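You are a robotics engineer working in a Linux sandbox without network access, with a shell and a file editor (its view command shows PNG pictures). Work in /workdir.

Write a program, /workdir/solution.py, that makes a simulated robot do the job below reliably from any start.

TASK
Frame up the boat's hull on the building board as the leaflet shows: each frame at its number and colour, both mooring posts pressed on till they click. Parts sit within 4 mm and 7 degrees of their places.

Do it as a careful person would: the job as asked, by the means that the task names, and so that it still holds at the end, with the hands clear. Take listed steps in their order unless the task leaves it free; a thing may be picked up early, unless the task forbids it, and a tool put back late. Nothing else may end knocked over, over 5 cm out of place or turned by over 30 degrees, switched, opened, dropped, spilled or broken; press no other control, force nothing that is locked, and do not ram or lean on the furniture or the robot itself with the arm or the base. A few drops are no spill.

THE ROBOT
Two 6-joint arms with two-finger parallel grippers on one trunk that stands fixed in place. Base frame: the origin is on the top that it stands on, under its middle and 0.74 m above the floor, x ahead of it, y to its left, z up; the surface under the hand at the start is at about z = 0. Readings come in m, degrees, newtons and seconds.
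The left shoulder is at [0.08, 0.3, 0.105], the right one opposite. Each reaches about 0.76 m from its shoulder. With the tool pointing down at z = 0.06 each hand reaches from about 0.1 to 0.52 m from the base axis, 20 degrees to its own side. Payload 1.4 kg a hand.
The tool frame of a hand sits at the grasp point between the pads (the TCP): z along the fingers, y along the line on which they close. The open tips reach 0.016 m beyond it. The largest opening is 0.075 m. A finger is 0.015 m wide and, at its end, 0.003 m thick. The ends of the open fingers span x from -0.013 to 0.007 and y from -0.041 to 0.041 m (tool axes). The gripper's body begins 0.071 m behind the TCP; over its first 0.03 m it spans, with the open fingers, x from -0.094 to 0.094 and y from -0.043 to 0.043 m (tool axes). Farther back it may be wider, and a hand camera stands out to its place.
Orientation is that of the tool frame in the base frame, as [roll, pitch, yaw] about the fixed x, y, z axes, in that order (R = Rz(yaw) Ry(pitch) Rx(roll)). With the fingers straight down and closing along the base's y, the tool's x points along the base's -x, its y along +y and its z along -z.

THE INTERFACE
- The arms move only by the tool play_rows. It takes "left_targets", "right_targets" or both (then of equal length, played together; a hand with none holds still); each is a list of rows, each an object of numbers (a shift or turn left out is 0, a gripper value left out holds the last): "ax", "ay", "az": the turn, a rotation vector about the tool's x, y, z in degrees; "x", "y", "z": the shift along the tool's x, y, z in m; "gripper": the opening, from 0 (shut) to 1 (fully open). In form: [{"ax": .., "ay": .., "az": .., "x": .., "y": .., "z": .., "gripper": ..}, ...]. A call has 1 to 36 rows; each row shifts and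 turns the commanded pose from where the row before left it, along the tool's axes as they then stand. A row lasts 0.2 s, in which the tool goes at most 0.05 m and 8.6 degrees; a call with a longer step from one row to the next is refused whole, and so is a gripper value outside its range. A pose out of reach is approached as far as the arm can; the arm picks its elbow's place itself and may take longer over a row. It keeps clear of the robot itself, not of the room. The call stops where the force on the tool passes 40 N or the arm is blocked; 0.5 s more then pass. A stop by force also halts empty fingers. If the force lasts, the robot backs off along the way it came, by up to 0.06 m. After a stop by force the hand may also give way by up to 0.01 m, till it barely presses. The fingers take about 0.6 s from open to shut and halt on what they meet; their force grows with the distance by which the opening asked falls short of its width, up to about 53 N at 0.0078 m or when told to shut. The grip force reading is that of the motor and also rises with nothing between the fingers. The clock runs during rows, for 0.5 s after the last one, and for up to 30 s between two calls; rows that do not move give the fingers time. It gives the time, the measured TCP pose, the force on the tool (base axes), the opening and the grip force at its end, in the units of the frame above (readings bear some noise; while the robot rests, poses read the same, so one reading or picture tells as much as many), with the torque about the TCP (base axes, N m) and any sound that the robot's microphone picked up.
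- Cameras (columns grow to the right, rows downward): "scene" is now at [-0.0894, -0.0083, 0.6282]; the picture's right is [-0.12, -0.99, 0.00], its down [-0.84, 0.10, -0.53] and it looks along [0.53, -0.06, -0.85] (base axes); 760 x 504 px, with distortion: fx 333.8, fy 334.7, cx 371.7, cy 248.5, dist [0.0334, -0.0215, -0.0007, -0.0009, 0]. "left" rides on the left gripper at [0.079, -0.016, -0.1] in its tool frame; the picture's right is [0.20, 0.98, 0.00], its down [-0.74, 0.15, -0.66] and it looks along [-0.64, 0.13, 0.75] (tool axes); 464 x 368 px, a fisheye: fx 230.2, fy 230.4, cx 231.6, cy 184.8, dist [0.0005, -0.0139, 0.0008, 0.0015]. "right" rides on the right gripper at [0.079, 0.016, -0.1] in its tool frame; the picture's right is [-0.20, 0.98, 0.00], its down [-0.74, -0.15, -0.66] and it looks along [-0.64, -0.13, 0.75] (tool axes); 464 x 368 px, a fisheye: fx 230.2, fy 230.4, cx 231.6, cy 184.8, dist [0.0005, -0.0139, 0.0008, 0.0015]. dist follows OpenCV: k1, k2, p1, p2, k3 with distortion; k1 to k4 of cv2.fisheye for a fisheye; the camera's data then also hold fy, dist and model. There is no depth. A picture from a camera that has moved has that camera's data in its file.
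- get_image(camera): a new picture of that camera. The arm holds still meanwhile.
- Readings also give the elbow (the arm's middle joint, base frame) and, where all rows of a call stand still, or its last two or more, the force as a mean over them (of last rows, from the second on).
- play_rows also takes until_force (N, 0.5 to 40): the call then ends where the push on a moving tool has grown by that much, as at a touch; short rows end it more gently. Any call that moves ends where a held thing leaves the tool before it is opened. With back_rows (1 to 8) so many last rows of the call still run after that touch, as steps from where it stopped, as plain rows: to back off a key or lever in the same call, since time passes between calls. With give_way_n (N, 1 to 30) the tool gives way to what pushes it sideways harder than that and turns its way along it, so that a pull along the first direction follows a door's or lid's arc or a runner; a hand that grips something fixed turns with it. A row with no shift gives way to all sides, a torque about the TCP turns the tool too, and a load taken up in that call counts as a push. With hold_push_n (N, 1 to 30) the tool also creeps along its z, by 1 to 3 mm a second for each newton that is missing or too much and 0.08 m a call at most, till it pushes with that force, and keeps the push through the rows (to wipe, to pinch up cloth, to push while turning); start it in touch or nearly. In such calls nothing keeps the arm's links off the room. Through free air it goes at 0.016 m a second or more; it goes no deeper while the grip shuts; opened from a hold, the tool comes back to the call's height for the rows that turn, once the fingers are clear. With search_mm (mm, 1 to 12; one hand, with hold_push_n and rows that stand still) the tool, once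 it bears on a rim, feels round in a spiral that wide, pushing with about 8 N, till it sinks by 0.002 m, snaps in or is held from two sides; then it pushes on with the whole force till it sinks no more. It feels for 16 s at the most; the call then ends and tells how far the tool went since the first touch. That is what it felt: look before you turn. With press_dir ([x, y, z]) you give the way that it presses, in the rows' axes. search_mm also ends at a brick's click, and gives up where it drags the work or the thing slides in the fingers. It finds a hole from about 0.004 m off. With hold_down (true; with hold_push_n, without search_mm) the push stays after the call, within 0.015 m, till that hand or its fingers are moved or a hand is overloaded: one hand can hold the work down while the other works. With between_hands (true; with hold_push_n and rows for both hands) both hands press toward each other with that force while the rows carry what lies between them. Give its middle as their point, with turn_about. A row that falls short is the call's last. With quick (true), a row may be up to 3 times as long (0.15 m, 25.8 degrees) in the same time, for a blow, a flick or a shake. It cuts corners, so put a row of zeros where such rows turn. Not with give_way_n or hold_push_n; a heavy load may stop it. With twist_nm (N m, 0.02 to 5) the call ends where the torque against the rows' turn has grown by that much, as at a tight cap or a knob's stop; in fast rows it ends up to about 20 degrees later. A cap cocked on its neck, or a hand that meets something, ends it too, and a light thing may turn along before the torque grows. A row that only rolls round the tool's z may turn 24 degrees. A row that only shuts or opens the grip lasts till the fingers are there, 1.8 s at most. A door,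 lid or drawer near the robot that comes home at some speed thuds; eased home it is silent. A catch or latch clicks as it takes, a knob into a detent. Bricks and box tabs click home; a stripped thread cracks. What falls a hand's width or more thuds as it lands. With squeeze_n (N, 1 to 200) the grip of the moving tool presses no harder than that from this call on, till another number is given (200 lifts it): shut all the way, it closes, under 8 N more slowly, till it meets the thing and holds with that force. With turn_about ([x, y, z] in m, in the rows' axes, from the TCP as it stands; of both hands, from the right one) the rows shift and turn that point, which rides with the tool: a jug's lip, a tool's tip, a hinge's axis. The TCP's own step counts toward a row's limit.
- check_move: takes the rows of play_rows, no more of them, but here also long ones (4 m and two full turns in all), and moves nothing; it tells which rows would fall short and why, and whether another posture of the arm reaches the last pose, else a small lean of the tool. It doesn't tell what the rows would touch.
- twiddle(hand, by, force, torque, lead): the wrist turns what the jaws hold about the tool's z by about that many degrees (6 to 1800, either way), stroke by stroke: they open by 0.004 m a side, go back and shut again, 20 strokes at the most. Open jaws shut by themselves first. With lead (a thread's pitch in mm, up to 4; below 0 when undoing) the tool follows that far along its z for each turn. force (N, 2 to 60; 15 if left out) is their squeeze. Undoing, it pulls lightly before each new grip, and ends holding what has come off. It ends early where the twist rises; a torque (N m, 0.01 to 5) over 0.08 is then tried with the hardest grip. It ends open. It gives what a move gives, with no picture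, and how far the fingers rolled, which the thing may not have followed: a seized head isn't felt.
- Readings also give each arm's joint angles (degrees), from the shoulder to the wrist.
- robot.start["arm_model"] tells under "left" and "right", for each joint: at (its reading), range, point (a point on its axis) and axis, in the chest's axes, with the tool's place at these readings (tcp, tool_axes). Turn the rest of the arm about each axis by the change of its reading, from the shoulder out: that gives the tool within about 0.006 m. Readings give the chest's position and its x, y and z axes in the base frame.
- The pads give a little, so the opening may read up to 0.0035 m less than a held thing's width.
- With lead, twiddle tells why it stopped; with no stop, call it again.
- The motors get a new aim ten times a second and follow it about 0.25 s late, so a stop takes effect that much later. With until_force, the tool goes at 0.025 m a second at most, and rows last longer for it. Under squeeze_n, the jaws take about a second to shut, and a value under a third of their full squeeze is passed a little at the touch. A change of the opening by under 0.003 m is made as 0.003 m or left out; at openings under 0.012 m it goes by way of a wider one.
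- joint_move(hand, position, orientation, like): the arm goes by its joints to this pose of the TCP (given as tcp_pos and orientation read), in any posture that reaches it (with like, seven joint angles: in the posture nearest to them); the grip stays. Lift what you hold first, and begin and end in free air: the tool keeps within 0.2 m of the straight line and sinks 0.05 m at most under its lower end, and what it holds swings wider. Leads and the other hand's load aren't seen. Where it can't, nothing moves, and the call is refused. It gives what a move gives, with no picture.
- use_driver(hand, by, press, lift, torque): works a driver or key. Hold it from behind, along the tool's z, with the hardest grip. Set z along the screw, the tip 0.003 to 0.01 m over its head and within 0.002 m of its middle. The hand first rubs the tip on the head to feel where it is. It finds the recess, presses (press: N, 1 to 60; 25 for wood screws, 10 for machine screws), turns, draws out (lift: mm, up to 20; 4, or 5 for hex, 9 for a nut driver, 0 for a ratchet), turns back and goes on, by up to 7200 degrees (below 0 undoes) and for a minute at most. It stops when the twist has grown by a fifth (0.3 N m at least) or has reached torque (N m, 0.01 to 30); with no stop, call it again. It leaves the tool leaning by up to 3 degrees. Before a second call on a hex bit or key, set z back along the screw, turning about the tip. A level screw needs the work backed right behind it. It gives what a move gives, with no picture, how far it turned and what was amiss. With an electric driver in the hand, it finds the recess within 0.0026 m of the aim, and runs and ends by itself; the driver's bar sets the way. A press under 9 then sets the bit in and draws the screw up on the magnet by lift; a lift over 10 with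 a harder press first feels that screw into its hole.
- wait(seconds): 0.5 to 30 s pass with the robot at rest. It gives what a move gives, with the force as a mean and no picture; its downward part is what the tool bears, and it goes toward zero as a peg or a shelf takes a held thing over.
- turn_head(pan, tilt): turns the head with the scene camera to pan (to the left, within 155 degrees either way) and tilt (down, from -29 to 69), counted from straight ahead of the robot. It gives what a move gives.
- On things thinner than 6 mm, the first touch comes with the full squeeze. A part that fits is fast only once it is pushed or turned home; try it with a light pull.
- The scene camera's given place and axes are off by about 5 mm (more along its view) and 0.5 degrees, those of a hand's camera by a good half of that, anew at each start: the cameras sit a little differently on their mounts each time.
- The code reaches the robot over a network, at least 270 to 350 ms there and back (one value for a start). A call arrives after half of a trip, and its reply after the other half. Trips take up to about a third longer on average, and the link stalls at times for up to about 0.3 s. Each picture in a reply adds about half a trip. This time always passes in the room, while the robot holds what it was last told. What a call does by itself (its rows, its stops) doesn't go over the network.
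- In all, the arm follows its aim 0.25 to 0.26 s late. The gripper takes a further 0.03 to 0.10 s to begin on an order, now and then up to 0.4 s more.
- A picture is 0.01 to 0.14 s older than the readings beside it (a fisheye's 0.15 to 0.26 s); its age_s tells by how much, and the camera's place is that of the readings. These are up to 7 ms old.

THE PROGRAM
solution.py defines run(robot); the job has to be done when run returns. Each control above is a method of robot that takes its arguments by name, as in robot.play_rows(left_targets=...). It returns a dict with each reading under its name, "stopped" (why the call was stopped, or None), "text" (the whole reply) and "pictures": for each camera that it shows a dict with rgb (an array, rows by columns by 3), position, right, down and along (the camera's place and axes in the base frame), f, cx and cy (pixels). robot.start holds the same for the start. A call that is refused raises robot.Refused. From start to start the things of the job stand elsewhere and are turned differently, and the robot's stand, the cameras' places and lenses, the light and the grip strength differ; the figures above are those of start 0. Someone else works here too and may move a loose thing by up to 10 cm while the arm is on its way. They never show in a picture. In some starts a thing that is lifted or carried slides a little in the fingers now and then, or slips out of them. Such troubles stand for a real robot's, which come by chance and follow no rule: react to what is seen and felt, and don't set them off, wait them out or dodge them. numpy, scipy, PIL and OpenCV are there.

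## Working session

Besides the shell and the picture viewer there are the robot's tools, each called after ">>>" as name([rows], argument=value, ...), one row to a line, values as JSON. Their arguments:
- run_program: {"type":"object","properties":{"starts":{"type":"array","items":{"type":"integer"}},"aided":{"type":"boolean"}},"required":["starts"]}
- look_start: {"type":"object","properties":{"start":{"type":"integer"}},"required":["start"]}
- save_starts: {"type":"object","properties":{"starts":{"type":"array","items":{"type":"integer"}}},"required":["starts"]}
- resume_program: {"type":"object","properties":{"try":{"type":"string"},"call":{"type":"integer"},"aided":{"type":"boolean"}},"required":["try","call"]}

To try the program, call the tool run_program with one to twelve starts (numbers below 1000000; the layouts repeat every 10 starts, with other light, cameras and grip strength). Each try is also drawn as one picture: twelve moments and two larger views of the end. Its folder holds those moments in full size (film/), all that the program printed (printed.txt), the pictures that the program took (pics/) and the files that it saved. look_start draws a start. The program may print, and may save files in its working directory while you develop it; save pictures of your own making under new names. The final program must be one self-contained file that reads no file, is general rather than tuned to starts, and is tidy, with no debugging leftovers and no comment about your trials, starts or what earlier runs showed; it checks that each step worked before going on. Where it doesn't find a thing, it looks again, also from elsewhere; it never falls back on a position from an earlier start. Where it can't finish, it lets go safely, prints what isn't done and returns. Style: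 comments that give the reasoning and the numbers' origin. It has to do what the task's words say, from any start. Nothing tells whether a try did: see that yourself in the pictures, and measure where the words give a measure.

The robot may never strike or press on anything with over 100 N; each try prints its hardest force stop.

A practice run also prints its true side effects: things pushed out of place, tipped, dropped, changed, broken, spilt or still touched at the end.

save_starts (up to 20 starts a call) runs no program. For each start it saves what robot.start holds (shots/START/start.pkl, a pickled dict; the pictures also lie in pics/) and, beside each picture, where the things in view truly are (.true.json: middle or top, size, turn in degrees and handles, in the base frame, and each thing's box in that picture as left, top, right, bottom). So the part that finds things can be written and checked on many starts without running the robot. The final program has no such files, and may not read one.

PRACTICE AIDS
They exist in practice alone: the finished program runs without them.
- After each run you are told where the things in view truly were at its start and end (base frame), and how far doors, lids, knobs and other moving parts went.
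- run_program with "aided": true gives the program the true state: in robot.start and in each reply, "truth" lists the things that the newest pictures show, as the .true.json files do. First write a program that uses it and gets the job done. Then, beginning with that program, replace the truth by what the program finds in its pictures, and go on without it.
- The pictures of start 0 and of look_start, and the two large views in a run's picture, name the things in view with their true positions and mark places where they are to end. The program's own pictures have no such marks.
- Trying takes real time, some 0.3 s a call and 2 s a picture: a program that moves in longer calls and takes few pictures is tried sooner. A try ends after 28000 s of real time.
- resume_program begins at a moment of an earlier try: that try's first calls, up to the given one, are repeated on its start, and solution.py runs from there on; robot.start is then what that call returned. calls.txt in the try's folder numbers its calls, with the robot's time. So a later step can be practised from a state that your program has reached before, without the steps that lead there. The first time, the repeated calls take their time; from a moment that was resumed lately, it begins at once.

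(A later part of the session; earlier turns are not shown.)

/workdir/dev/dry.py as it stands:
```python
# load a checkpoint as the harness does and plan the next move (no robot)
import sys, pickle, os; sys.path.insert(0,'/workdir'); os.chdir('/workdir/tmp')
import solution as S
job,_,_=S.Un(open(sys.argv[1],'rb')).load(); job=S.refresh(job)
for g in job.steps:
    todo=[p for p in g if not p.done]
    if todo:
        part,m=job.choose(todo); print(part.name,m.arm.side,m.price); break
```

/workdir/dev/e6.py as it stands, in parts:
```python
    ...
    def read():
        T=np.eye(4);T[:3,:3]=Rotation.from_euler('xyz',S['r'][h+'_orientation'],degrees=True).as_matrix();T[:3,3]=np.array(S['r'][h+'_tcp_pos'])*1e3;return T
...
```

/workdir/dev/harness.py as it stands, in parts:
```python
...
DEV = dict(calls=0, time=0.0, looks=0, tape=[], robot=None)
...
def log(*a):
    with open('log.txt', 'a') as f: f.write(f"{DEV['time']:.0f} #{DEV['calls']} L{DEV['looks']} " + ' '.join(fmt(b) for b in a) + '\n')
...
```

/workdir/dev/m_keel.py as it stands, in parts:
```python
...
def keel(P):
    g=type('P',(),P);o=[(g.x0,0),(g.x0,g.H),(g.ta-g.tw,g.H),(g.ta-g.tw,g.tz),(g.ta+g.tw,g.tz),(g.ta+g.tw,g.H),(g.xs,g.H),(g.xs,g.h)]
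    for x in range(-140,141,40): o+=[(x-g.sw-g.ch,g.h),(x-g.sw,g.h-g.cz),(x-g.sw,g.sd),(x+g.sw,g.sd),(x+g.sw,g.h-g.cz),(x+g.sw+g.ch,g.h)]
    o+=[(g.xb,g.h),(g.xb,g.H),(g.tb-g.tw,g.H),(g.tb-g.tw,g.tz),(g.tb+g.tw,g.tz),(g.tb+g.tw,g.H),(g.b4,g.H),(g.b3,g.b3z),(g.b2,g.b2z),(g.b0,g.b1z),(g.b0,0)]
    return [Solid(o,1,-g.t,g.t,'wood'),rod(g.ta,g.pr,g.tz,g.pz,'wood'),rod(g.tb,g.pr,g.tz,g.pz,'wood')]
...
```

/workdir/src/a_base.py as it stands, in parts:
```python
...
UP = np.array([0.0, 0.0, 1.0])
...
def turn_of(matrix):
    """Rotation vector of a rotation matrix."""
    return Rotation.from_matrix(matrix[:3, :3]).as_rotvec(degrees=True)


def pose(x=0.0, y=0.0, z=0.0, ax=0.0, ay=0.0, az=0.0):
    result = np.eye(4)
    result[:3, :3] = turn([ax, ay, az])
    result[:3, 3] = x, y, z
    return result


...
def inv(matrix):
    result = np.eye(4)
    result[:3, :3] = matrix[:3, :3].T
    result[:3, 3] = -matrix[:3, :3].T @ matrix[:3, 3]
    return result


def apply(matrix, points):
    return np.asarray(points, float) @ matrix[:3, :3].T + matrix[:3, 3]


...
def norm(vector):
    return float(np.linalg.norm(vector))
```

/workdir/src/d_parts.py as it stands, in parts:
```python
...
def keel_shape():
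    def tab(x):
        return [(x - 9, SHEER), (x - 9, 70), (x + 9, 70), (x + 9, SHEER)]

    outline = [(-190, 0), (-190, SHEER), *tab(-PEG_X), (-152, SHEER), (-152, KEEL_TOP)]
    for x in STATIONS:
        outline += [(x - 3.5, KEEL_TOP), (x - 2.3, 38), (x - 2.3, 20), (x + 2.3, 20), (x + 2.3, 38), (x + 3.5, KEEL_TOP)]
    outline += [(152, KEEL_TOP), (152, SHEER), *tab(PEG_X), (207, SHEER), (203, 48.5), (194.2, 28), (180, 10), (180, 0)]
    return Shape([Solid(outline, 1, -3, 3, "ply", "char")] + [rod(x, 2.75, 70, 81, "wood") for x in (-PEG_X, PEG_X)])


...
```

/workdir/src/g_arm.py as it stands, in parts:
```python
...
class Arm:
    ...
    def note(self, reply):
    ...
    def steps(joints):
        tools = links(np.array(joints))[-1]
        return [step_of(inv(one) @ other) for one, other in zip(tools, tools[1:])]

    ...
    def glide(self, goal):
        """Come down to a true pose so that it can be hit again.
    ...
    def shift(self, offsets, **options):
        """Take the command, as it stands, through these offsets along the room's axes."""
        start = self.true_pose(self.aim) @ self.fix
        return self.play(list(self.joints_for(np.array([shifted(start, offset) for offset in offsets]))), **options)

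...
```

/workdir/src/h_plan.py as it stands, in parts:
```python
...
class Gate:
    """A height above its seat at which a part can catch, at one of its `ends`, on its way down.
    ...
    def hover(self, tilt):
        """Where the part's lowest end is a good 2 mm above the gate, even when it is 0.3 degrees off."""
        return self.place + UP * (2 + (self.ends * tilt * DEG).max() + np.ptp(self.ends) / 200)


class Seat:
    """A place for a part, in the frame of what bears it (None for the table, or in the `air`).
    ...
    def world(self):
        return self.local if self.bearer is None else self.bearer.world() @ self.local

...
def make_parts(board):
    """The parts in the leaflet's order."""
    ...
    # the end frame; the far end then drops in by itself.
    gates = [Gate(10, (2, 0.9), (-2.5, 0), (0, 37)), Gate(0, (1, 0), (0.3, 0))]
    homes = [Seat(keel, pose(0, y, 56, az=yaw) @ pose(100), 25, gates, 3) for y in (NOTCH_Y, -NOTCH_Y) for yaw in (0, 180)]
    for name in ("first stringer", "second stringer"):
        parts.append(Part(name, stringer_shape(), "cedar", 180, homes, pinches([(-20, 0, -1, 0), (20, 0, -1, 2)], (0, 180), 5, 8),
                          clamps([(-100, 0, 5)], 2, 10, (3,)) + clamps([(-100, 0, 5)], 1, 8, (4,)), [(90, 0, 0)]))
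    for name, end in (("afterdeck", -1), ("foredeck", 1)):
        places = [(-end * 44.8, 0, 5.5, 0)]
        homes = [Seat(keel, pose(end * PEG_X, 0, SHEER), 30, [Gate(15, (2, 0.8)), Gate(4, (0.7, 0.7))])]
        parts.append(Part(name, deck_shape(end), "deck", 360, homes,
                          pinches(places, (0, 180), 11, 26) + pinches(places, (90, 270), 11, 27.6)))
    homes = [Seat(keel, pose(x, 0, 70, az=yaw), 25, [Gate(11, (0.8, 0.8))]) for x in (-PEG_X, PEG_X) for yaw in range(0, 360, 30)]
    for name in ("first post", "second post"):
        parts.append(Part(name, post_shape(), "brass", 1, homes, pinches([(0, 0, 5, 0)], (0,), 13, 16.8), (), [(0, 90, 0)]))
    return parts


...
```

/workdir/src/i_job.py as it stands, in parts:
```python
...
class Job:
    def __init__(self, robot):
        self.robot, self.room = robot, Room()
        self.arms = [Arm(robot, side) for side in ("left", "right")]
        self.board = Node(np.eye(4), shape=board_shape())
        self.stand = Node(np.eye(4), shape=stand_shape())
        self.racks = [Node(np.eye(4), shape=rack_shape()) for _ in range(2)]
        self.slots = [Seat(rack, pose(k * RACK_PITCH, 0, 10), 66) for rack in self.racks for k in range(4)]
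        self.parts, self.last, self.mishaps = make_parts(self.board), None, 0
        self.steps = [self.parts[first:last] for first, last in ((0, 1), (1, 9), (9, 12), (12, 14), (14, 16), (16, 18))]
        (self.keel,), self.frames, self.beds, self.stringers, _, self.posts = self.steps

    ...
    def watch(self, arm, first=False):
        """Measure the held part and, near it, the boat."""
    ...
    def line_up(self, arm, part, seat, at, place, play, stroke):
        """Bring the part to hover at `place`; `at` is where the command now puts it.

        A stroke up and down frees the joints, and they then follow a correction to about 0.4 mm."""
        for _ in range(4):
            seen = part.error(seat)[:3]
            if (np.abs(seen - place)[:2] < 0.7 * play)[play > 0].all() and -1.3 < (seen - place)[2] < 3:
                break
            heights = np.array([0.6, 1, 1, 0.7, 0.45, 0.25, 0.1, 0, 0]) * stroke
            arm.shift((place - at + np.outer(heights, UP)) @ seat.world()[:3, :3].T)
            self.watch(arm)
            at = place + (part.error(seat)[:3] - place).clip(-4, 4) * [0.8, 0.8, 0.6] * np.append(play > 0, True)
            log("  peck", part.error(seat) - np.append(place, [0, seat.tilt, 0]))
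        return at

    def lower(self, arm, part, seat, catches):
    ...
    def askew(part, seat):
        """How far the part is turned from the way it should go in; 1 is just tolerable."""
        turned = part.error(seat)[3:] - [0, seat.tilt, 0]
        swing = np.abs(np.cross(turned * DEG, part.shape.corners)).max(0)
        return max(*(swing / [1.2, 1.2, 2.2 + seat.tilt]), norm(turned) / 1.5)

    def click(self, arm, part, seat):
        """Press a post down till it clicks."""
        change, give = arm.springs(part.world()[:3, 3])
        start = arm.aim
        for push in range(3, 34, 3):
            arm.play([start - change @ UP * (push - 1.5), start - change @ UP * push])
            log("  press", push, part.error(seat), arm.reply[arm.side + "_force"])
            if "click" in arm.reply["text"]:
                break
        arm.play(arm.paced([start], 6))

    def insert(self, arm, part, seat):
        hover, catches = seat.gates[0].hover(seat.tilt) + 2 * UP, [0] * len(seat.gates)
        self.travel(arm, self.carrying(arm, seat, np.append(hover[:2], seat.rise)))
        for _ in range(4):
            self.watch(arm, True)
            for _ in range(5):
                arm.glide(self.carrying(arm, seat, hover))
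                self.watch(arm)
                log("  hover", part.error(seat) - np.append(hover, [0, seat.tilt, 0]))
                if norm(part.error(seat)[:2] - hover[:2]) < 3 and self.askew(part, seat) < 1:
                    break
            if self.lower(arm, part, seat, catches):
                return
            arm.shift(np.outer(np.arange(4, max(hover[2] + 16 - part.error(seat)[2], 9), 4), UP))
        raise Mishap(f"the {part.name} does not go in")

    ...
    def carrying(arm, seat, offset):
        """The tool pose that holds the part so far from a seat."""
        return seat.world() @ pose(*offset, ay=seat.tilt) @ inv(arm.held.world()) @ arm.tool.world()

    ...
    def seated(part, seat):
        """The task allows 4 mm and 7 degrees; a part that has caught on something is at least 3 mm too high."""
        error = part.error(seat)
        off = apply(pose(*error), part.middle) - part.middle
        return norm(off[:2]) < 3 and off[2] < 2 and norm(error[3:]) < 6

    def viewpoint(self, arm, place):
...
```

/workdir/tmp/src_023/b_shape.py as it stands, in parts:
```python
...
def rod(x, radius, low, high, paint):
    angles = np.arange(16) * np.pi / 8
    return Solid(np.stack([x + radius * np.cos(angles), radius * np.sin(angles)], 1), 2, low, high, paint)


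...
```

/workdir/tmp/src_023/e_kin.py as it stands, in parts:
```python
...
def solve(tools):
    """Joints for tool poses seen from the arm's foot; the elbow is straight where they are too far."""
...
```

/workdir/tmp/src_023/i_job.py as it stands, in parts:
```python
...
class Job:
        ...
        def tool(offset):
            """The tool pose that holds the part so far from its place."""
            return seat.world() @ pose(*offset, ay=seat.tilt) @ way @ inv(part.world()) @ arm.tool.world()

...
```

```bash
cd /workdir && python3 - <<'E'
p='/workdir/src/i_job.py'; s=open(p).read()
s=s.replace('''        """The task allows 4 mm and 7 degrees; a part that has caught on something is at least 3 mm too high."""
        error = part.error(seat)
        off = apply(pose(*error), part.middle) - part.middle
        return norm(off[:2]) < 3 and off[2] < 2 and norm(error[3:]) < 6
''','''        """The task allows 4 mm and 7 degrees; a part that has caught is, at one end, as high as that gate."""
        error, ends = part.error(seat), part.shape.corners * [1, 0, 1]
        off = apply(pose(*error), ends) - ends
        lowest = min(gate.height for gate in seat.gates if gate.height)
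        return norm(off.mean(0)[:2]) < 3.5 and off[:, 2].max() < min(0.6 * lowest, 5) and norm(error[3:]) < 6.5
''')
s=s.replace('''        for _ in range(4):
            seen = part.error(seat)[:3]
            if (np.abs(seen - place)[:2] < 0.7 * play)[play > 0].all() and -1.3 < (seen - place)[2] < 3:
                break
''','''        for _ in range(4):
            off = self.unrocked(part, seat) - place
            if (np.abs(off[:2]) < 0.7 * play)[play > 0].all() and -1.3 < off[2] < 3:
                break
''')
s=s.replace('''            at = place + (part.error(seat)[:3] - place).clip(-4, 4) * [0.8, 0.8, 0.6] * np.append(play > 0, True)
            log("  peck", part.error(seat) - np.append(place, [0, seat.tilt, 0]))
        return at
''','''            at = place + (self.unrocked(part, seat) - place).clip(-4, 4) * [0.8, 0.8, 0.6] * np.append(play > 0, True)
            log("  peck", part.error(seat) - np.append(place, [0, seat.tilt, 0]), self.unrocked(part, seat) - place)
        return at

    def unrocked(self, part, seat):
        """The part's offset from where the seat would be, were the boat not rocked by the touch."""
        if seat.bearer is not self.keel:
            return part.error(seat)[:3]
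        resting = self.keel.world() @ pose(ax=self.heel - turn_of(self.keel.local)[0])
        return part.error(Seat(None, resting @ seat.local, 0))[:3]
''')
s=s.replace('''            if self.lower(arm, part, seat, catches):
                return
''','''            self.heel = turn_of(self.keel.local)[0]
            if self.lower(arm, part, seat, catches):
                return
''')
s=s.replace("self.parts, self.last, self.mishaps = make_parts(self.board), None, 0","self.parts, self.last, self.mishaps, self.heel = make_parts(self.board), None, 0, 0.0")
s=s.replace('''            if "click" in arm.reply["text"]:''','''            if "heard" in arm.reply["text"] or arm.reply["stopped"] or push > 14:''')
open(p,'w').write(s)
p='/workdir/src/h_plan.py'; s=open(p).read()
s=s.replace("[Gate(11, (0.8, 0.8))]","[Gate(13, (0.7, 0.7))]").replace("[Gate(15, (2, 0.8)), Gate(4, (0.7, 0.7))]","[Gate(17, (2, 0.8)), Gate(4.3, (0.7, 0.7))]")
open(p,'w').write(s)
p='/workdir/src/d_parts.py'; s=open(p).read()
s=s.replace("rod(x, 2.75, 70, 81,","rod(x, 2.75, 70, 83,")
open(p,'w').write(s)
E
cat > dev/hook_feel.py <<'E'

# experiment: ways to find a tight fit
_lower = Job.lower
def anchor(arm):
    r = arm.reply; s = arm.side
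    arm.note(arm.robot.joint_move(hand=s, position=list(r[s + '_tcp_pos']), orientation=list(r[s + '_orientation'])))
    t = pose(*np.array(r[s + '_tcp_pos']) * 1000, *Rotation.from_euler('xyz', r[s + '_orientation'], degrees=True).as_rotvec(degrees=True))
    arm.aim = solve(inv(arm.foot) @ t)
def lower(self, arm, part, seat, catches):
    if not (part in self.posts or part in self.steps[4]) or DEV.get(part.name): return _lower(self, arm, part, seat, catches)
    DEV[part.name] = True
    gate = seat.gates[-1]; hover = seat.gates[0].hover(0) + 2 * UP
    R = (inv(seat.world()) @ self.keel.world())[:3, :3]
    for method in ['raster', 'search', 'raster', 'search', 'raster2', 'search6', 'raster2']:
        at = part.error(seat)[:3]
        if len(seat.gates) > 1:
            for k in range(4):
                g = seat.gates[0]; place = g.hover(0)
                at = self.line_up(arm, part, seat, at, place, g.play, 10)
                way = np.linspace(place, place * [1, 1, 0] + 10 * UP, 5); arm.shift((way - at)[1:] @ seat.world()[:3, :3].T); at = way[-1]
                self.watch(arm)
                if part.error(seat)[2] < 14.5: break
        place = gate.hover(0)
        at = self.line_up(arm, part, seat, at, place, gate.play, 6 if len(seat.gates) > 1 else 10)
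        log(' before', method, part.error(seat)); t0 = DEV['time']
        if method.startswith('raster'):
            amp, deep, wide = (5, 4, 1.5) if method == 'raster' else (4, 3, 1.0)
            k = np.arange(32); x = amp * 2 / np.pi * np.arcsin(np.sin(k * np.pi / 4)); y = wide * np.sin(k * 2 * np.pi / 32)
            way = np.stack([x, y, np.full(32, gate.height - deep)], 1) @ R.T
            way = np.vstack([(place + way[0]) / 2, way, way[0], way[0]])
            arm.shift((way - at) @ seat.world()[:3, :3].T)
            self.watch(arm); log(' AFTER', method, DEV['time'] - t0, part.error(seat), arm.reply[arm.side + '_force'])
            arm.shift(np.outer(np.arange(4, hover[2] + 16 - way[0][2], 4), UP))
        else:
            down = arm.tool.world()[:3, :3].T @ -UP
            arm.note(arm.robot.play_rows(**{arm.side + '_targets': [{}] * 3}, hold_push_n=8, search_mm=3 if method == 'search' else 6, press_dir=[float(v) for v in down]))
            self.watch(arm); log(' AFTER', method, DEV['time'] - t0, part.error(seat), arm.reply[arm.side + '_force'], arm.reply['stopped'])
            if 'snap' in arm.reply['text']: arm.aim = arm.joints; return True
            arm.aim = arm.joints
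            arm.shift(np.outer(np.arange(4, hover[2] + 20 - part.error(seat)[2], 4), UP))
            anchor(arm)
        self.watch(arm, True)
        for _ in range(4):
            arm.glide(self.carrying(arm, seat, hover)); self.watch(arm)
            if norm(part.error(seat)[:2] - hover[:2]) < 3 and self.askew(part, seat) < 1: break
        self.heel = turn_of(self.keel.local)[0]
    return _lower(self, arm, part, seat, catches)
Job.lower = lower
E
./mk.sh dev/hook_feel.py && python3 dev/dry.py /workdir/runs/023_start14/ck_1017*
```

```text
first stringer right 0.812291058029228
```

>>> resume_program(try="023_start14", call=573, aided=true)

```text
start 14: the program ran to its end; ended at 2479 s after 792 calls; force stops 0; side effects: hf post1 is still touched; picture: runs/025_start14/film.png
truly, at the start (base frame, m): plywood keel middle [0.274, 0.208, 0.049], turned -90.0 degrees; hull frame middle [0.182, -0.176, 0.04], turned -96.0 degrees; hull frame middle [0.228, -0.181, 0.04], turned -96.0 degrees; hull frame middle [0.274, -0.186, 0.04], turned -96.0 degrees; hull frame middle [0.32, -0.191, 0.04], turned -96.0 degrees; hull frame middle [0.278, -0.333, 0.04], turned -87.0 degrees; hull frame middle [0.324, -0.331, 0.04], turned -87.0 degrees; hull frame middle [0.369, -0.329, 0.04], turned -87.0 degrees; hull frame middle [0.415, -0.326, 0.04], turned -87.0 degrees; motor bed middle [0.3, -0.508, 0.016], turned -77.0 degrees; servo bed middle [0.356, -0.45, 0.016], turned -111.0 degrees; ballast saddle middle [0.515, -0.454, 0.012], turned -84.0 degrees; deck stringer middle [0.195, 0.211, 0.023], turned -90.0 degrees; deck stringer middle [0.235, 0.205, 0.023], turned -90.0 degrees; pointed foredeck middle [0.614, -0.318, 0.008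], turned -91.0 degrees; rounded afterdeck middle [0.493, 0.331, 0.008], turned -125.0 degrees
truly, at the end (base frame, m): plywood keel middle [0.489, -0.009, 0.059], turned -90.0 degrees; hull frame middle [0.489, -0.02, 0.054], turned 0.0 degrees; hull frame middle [0.489, 0.14, 0.054], turned -1.0 degrees; hull frame middle [0.489, -0.1, 0.054], turned 178.0 degrees; hull frame middle [0.489, 0.02, 0.054], turned 0.0 degrees; hull frame middle [0.489, 0.099, 0.054], turned 0.0 degrees; hull frame middle [0.489, -0.141, 0.054], turned -1.0 degrees; hull frame middle [0.489, 0.06, 0.054], turned 1.0 degrees; hull frame middle [0.489, -0.06, 0.054], turned -2.0 degrees; motor bed middle [0.488, -0.001, 0.062], turned 90.0 degrees; servo bed middle [0.488, 0.039, 0.062], turned -90.0 degrees; ballast saddle middle [0.488, -0.041, 0.058], turned 90.0 degrees; deck stringer middle [0.513, -0.002, 0.079], turned -90.0 degrees; deck stringer middle [0.465, -0.001, 0.079], turned -90.0 degrees; pointed foredeck middle [0.488, -0.154, 0.092], turned -88.0 degrees; rounded afterdeck middle [0.488, 0.144, 0.092], turned -92.0 degrees
CRASH Mishap('the second post does not go in')
```

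```bash
cd /workdir && wc -l src/*.py && grep "AFTER\|before\|TEXT\|RESULT\|PLAN" runs/025_start14/log.txt | cut -c1-330 | head -80
```

```text
   68 src/a_base.py
  126 src/b_shape.py
  284 src/c_vision.py
   87 src/d_parts.py
   54 src/e_kin.py
  125 src/f_find.py
  269 src/g_arm.py
  253 src/h_plan.py
  406 src/i_job.py
 1672 total
0 #574 L227 PLAN first stringer right home 25 [-19.7 -0.0 7.4] 0.81
1063 #601 L237 RESULT first stringer [-0.0 -1.0 -2.9 1.4 0.2 -0.4]
1063 #602 L237 PLAN second stringer right home 40 [-18.4 -0.0 8.1] 3.07
1118 #635 L250 RESULT second stringer [0.0 1.0 -1.6 2.0 -0.2 -0.1]
1118 #636 L250 PLAN foredeck right home 30 [-44.8 -0.9 14.2] 3.20
1165 #663 L262  before raster [-0.6 -0.2 7.3 1.0 0.7 0.1]
1174 #665 L263  AFTER raster 8.60 [0.1 -0.4 1.9 2.3 0.4 -0.3] [0.1, 0.4, 1.5]
1200 #681 L271  before search [-0.5 -0.3 5.7 0.3 -0.1 -0.3]
1218 #682 L271   TEXT ['the right tool went since the first touch: [-0.0004, -0.0008, -0.0018]']
1218 #683 L272  AFTER search 18.40 [1.0 1.3 5.2 2.0 -2.8 -4.0] [0.0, -0.4, 8.6] None
1245 #700 L280  before raster [-0.2 -0.2 8.0 0.7 0.3 0.0]
1254 #702 L281  AFTER raster 8.60 [0.74 0.47 0.70 0.63 0.01 -0.14] [1.7, 1.9, 3.1]
1270 #712 L286  before search [-0.1 -0.2 6.8 0.4 0.1 -0.2]
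1288 #713 L286   TEXT ['the right tool went since the first touch: [-0.0004, 0.0002, -0.0005]']
1288 #714 L287  AFTER search 18.60 [0.1 0.2 1.0 1.1 -0.2 -1.3] [-3.3, -4.9, 7.4] None
1302 #723 L291  before raster2 [-0.1 -0.1 7.8 0.3 0.1 0.3]
1310 #725 L292  AFTER raster2 8.60 [-0.3 -0.1 3.4 1.8 -0.1 0.0] [1.5, 1.4, 1.8]
1323 #733 L296  before search6 [0.3 -0.3 8.6 -0.0 0.3 -0.3]
1342 #734 L296   TEXT ['the right tool went since the first touch: [-0.0012, -0.0001, -0.0006]']
1342 #735 L297  AFTER search6 18.80 [0.6 1.0 1.2 0.8 -0.6 -0.5] [-5.7, -0.9, 11.5] None
1369 #752 L305  before raster2 [-0.7 -0.1 5.7 0.3 0.1 -0.5]
1377 #754 L306  AFTER raster2 8.60 [-0.0 -0.2 4.4 2.3 0.0 -0.6] [0.3, 0.4, 4.3]
1404 #771 L312 RESULT foredeck [0.3 -0.6 0.4 -0.0 0.3 -1.3]
1404 #772 L312 PLAN afterdeck left home 25 [44.8 -0.4 13.9] 1.33
1452 #797 L322  before raster [-0.3 -0.0 7.5 0.9 -0.2 -0.2]
1460 #799 L323  AFTER raster 8.70 [-0.3 0.2 0.5 1.8 -0.6 -0.3] [-2.7, 1.3, -1.1]
1486 #815 L331  before search [0.2 0.2 6.4 0.6 -0.1 -0.5]
1505 #816 L331   TEXT ['the left tool went since the first touch: [-0.0009, -0.0001, -0.0002]']
1505 #817 L332  AFTER search 18.70 [-0.1 2.4 -0.0 1.1 -0.5 -1.1] [2.0, -2.7, 8.4] None
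1533 #834 L340  before raster [-0.4 0.1 5.5 0.2 -0.1 -0.1]
1542 #836 L341  AFTER raster 8.60 [0.2 0.3 3.3 2.3 -0.6 -0.4] [-4.2, 2.0, -1.5]
1558 #846 L346  before search [-0.4 0.4 5.7 -0.1 0.1 -0.3]
1576 #847 L346   TEXT ['the left tool went since the first touch: [0.0003, -0.0005, -0.0002]']
1576 #848 L347  AFTER search 18.70 [0.1 2.1 0.6 1.0 0.3 -0.0] [1.0, 2.0, 10.0] None
1594 #859 L352  before raster2 [0.3 0.5 6.4 0.1 0.2 -0.0]
1602 #861 L353  AFTER raster2 8.60 [2.3 0.4 4.3 2.4 -0.9 -0.6] [-2.3, 0.7, 0.2]
1615 #869 L357  before search6 [-0.3 0.4 7.5 -0.0 0.1 -0.2]
1633 #870 L357   TEXT ['the left tool went since the first touch: [-0.0019, -0.0003, -0.0003]']
1633 #871 L358  AFTER search6 18.80 [0.1 3.7 0.7 1.6 -0.1 -0.8] [-2.7, 1.8, 9.9] None
1664 #890 L367  before raster2 [-0.3 0.2 6.5 0.1 -0.0 -0.1]
1673 #892 L368  AFTER raster2 8.60 [0.1 0.5 2.3 0.9 -0.1 -0.0] [-3.3, 2.8, -1.5]
1697 #907 L373 RESULT afterdeck [-0.12 0.37 0.08 -0.15 -0.26 -0.19]
1697 #908 L373 PLAN second post left home 25 [0.3 0.0 13.4] 1.55
1736 #931 L383  before raster [0.6 0.6 14.9 0.1 -0.6 -0.0]
1745 #933 L384  AFTER raster 8.60 [-0.9 -4.0 13.5 -1.8 -2.0 -0.0] [-3.8, 0.8, -0.6]
1764 #945 L390  before search [0.1 0.8 15.6 -0.0 0.1 -0.0]
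1782 #946 L390   TEXT ['the left tool went since the first touch: [-0.0013, -0.0001, -0.0001]']
1782 #947 L391  AFTER search 18.30 [-0.4 1.1 13.3 -1.8 -2.7 -0.0] [0.4, -0.4, 7.9] None
1799 #958 L396  before raster [0.4 0.2 17.4 -0.1 -0.1 -0.0]
1808 #960 L397  AFTER raster 8.50 [-1.0 -4.1 13.5 -2.1 -1.7 -0.0] [-4.4, 0.9, -0.7]
1824 #970 L402  before search [-0.0 0.0 14.8 0.0 -0.2 -0.0]
1842 #971 L402   TEXT ['the left tool went since the first touch: [-0.001, 0.0, 0.0]']
1842 #972 L403  AFTER search 18.30 [0.1 0.3 13.2 -1.8 -2.9 -0.0] [0.6, -1.2, 6.8] None
1862 #985 L409  before raster2 [-0.3 0.1 14.1 0.3 0.4 -0.0]
1871 #987 L410  AFTER raster2 8.50 [-0.0 -6.2 13.3 -1.3 -0.3 -0.0] [-4.2, 1.2, -1.3]
1880 #993 L413  before search6 [0.0 0.3 14.8 0.3 0.4 -0.0]
1898 #994 L413   TEXT ['the left tool went since the first touch: [0.0032, 0.0005, 0.0]']
1898 #995 L414  AFTER search6 18.30 [3.3 0.5 13.3 2.0 -3.7 -0.0] [2.4, 2.7, 12.0] None
1918 #1008 L420  before raster2 [0.8 0.2 16.1 0.1 0.0 -0.0]
1927 #1010 L421  AFTER raster2 8.50 [0.6 -4.7 14.2 -1.3 -0.2 -0.0] [-0.4, 0.5, -0.2]
```

```bash
cd /workdir && cat dev/hook_feel.py && cat mk.sh && cat dev/harness.py
```

```text
# experiment: ways to find a tight fit
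_lower = Job.lower
def anchor(arm):
    r = arm.reply; s = arm.side
    arm.note(arm.robot.joint_move(hand=s, position=list(r[s + '_tcp_pos']), orientation=list(r[s + '_orientation'])))
    t = pose(*np.array(r[s + '_tcp_pos']) * 1000, *Rotation.from_euler('xyz', r[s + '_orientation'], degrees=True).as_rotvec(degrees=True))
    arm.aim = solve(inv(arm.foot) @ t)
def lower(self, arm, part, seat, catches):
    if not (part in self.posts or part in self.steps[4]) or DEV.get(part.name): return _lower(self, arm, part, seat, catches)
    DEV[part.name] = True
    gate = seat.gates[-1]; hover = seat.gates[0].hover(0) + 2 * UP
    R = (inv(seat.world()) @ self.keel.world())[:3, :3]
    for method in ['raster', 'search', 'raster', 'search', 'raster2', 'search6', 'raster2']:
        at = part.error(seat)[:3]
        if len(seat.gates) > 1:
            for k in range(4):
                g = seat.gates[0]; place = g.hover(0)
                at = self.line_up(arm, part, seat, at, place, g.play, 10)
                way = np.linspace(place, place * [1, 1, 0] + 10 * UP, 5); arm.shift((way - at)[1:] @ seat.world()[:3, :3].T); at = way[-1]
                self.watch(arm)
                if part.error(seat)[2] < 14.5: break
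        place = gate.hover(0)
        at = self.line_up(arm, part, seat, at, place, gate.play, 6 if len(seat.gates) > 1 else 10)
        log(' before', method, part.error(seat)); t0 = DEV['time']
        if method.startswith('raster'):
            amp, deep, wide = (5, 4, 1.5) if method == 'raster' else (4, 3, 1.0)
            k = np.arange(32); x = amp * 2 / np.pi * np.arcsin(np.sin(k * np.pi / 4)); y = wide * np.sin(k * 2 * np.pi / 32)
            way = np.stack([x, y, np.full(32, gate.height - deep)], 1) @ R.T
            way = np.vstack([(place + way[0]) / 2, way, way[0], way[0]])
            arm.shift((way - at) @ seat.world()[:3, :3].T)
            self.watch(arm); log(' AFTER', method, DEV['time'] - t0, part.error(seat), arm.reply[arm.side + '_force'])
            arm.shift(np.outer(np.arange(4, hover[2] + 16 - way[0][2], 4), UP))
        else:
            down = arm.tool.world()[:3, :3].T @ -UP
            arm.note(arm.robot.play_rows(**{arm.side + '_targets': [{}] * 3}, hold_push_n=8, search_mm=3 if method == 'search' else 6, press_dir=[float(v) for v in down]))
            self.watch(arm); log(' AFTER', method, DEV['time'] - t0, part.error(seat), arm.reply[arm.side + '_force'], arm.reply['stopped'])
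            if 'snap' in arm.reply['text']: arm.aim = arm.joints; return True
            arm.aim = arm.joints
            arm.shift(np.outer(np.arange(4, hover[2] + 20 - part.error(seat)[2], 4), UP))
            anchor(arm)
        self.watch(arm, True)
        for _ in range(4):
            arm.glide(self.carrying(arm, seat, hover)); self.watch(arm)
            if norm(part.error(seat)[:2] - hover[:2]) < 3 and self.askew(part, seat) < 1: break
        self.heel = turn_of(self.keel.local)[0]
    return _lower(self, arm, part, seat, catches)
Job.lower = lower
#!/bin/bash
cd /workdir; (echo "import os; os.environ['OPENBLAS_NUM_THREADS']='1'"; for f in src/*.py; do cat $f; done; cat dev/harness.py "$@") > solution.py; python3 -c "import solution"


# ================= development harness (not part of the final program)
import pickle, glob, os, sys, time, traceback, io
np.set_printoptions(precision=1, suppress=True, linewidth=220)
DEV = dict(calls=0, time=0.0, looks=0, tape=[], robot=None)
def fmt(a):
    if isinstance(a, tuple): return '(' + ','.join(fmt(b) for b in a) + ')'
    if isinstance(a, float): return f'{a:.2f}'
    if isinstance(a, np.ndarray) and a.ndim == 1 and a.dtype.kind == 'f': return '[' + ' '.join(f'{x:.1f}' if abs(a).max() > 1 else f'{x:.2f}' for x in a) + ']'
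    return str(a)
def log(*a):
    with open('log.txt', 'a') as f: f.write(f"{DEV['time']:.0f} #{DEV['calls']} L{DEV['looks']} " + ' '.join(fmt(b) for b in a) + '\n')
class Tap:
    def __init__(self, robot):
        DEV['robot'] = robot; self.start = robot.start; self.Refused = robot.Refused
    def __reduce__(self): return (str, ('tap',))
    def __getattr__(self, name):
        def call(**kw):
            r = getattr(DEV['robot'], name)(**kw); DEV['calls'] += 1; DEV['time'] = r.get('time') or DEV['time']
            with open('tape.pkl', 'ab') as f: pickle.dump((name, kw, dict(r)), f)
            extra = [l for l in r['text'].split('\n') if not l.startswith(('left_', 'right_', 'chest', 'head', 'time')) and 'joints allow' not in l and 'mean force' not in l and l.strip()] if name != 'get_image' else []
            if extra: log('  TEXT', extra)
            return r
        return call
class Pk(pickle.Pickler):
    def persistent_id(self, o):
        if isinstance(o, type) and globals().get(o.__name__) is o and o.__module__ == Job.__module__: return o.__name__
class Un(pickle.Unpickler):
    def persistent_load(self, n): return globals()[n]
def ckname(r): return 'ck_%.1f_%s.pkl' % (r['time'], '_'.join('%d' % round(x * 1e4) for x in list(r['left_tcp_pos']) + list(r['right_tcp_pos'])))
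def checkpoint(job):
    r = DEV['robot'].play_rows(left_targets=[{}]); DEV['calls'] += 1
    with open('tape.pkl', 'ab') as f: pickle.dump(('checkpoint', {}, dict(r)), f)
    for a in job.arms: a.reply = {k: v for k, v in a.reply.items() if k != 'pictures'}
    with open(ckname(r), 'wb') as f: Pk(f).dump((job, DEV['calls'], DEV['looks']))
    log('CHECKPOINT call', DEV['calls'], 'cpu', time.process_time())
_fit = fit
def fit(views, targets, bodies, free, reach=None, tries=3):
    DEV['depth'] = DEV.get('depth', 0) + 1
    try: res = _fit(views, targets, bodies, free, reach, tries)
    finally: DEV['depth'] -= 1
    if views[0].fisheye and not DEV['depth']:
        DEV['looks'] += 1; sc = 2; e = res.sets[0]; moved = e.linearise([])[0]
        im = cv2.resize((255 * (views[0].rgb[..., ::-1] / 255) ** 0.75).astype(np.uint8), None, fx=sc, fy=sc, interpolation=cv2.INTER_CUBIC)
        for p, q in zip(e.pixel + moved[:, None] * e.normal, res.agreed):
            cv2.circle(im, tuple(np.round(((p + 0.5) * sc - 0.5) * 16).astype(int)), 14, (0, 255, 0) if q > 0.15 else (0, 0, 255), -1, cv2.LINE_AA, 4)
        cv2.putText(im, 'L%d' % DEV['looks'], (5, 25), 0, 0.8, (0, 255, 255), 2)
        os.makedirs('L', exist_ok=True); cv2.imwrite('L/%d.jpg' % DEV['looks'], im, [cv2.IMWRITE_JPEG_QUALITY, 85])
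    return res
def nearest_ck(r):
    nums = lambda n: np.array([float(x) for x in os.path.basename(n)[3:-4].split('_')])
    return min(glob.glob('/workdir/runs/*/ck_*.pkl'), key=lambda n: (np.abs(nums(n) - nums(ckname(r))) * [20, 1, 1, 1, 1, 1, 1]).sum() - 1e-9 * os.path.getmtime(n))
def run(robot):
    cv2.setNumThreads(1)
    tap = Tap(robot)
    with open('tape.pkl', 'ab') as f: pickle.dump(('start', {}, dict(robot.start)), f)
    if robot.start['time'] > 1:
        job, DEV['calls'], DEV['looks'] = Un(open(nearest_ck(robot.start), 'rb')).load()
        job.robot = tap
        for a in job.arms: a.robot = tap
        job = refresh(job)
    else: job = Job(tap)
    try: job.build()
    except Exception as e:
        log('CRASH', traceback.format_exc()); print('CRASH', repr(e))
def refresh(job):
    """Carry an old pickled job over to the present shapes, grips and seats."""
    class Fake: start = pickle.load(open('/workdir/shots/0/start.pkl', 'rb'))
    new = Job(Fake); new.robot = job.robot
    old = not hasattr(job.parts[0], 'homes')
    node = {id(a): b for a, b in zip([job.board, job.stand] + job.racks + job.parts, [new.board, new.stand] + new.racks + new.parts)}
    for a, b in zip([job.board, job.stand] + job.racks, [new.board, new.stand] + new.racks): b.local, b.prior = a.local, a.prior; b.doubt = getattr(a, 'doubt', None)
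    seats = {id(a): b for a, b in zip(job.slots, new.slots)}
    for p, q in zip(job.parts, new.parts):
        seats.update({id(p.home): q.homes[0]} if old else {id(a): b for a, b in zip(p.homes, q.homes)})
    for p, q in zip(job.parts, new.parts):
        q.local, q.prior, q.doubt, q.done = p.local, p.prior, p.doubt, p.done
        q.parent = node.get(id(p.parent), p.parent)
        if p.seat: q.seat = seats.get(id(p.seat)) or Seat(node.get(id(p.seat.bearer)), p.seat.local, p.seat.rise, air=getattr(p.seat, 'air', False))
        if old and q in new.stringers: q.local = q.prior = q.local @ pose(100)
        if old and q.done and (q is new.keel or q in new.beds): q.local = q.prior = shifted(q.prior, [0, 0, 2 if q is new.keel else -2])
        if p is job.last: new.last = q
    for a, b in zip(job.arms, new.arms):
        for k, v in vars(b).items():
            if not hasattr(a, k): setattr(a, k, v)
        if old: a.error[8] += 2
        a.held = node.get(id(a.held))
    new.arms, new.mishaps, new.room.gaps = job.arms, 0, job.room.gaps
    new.room.bodies = [node.get(id(b), b) for b in job.room.bodies]
    return new
```

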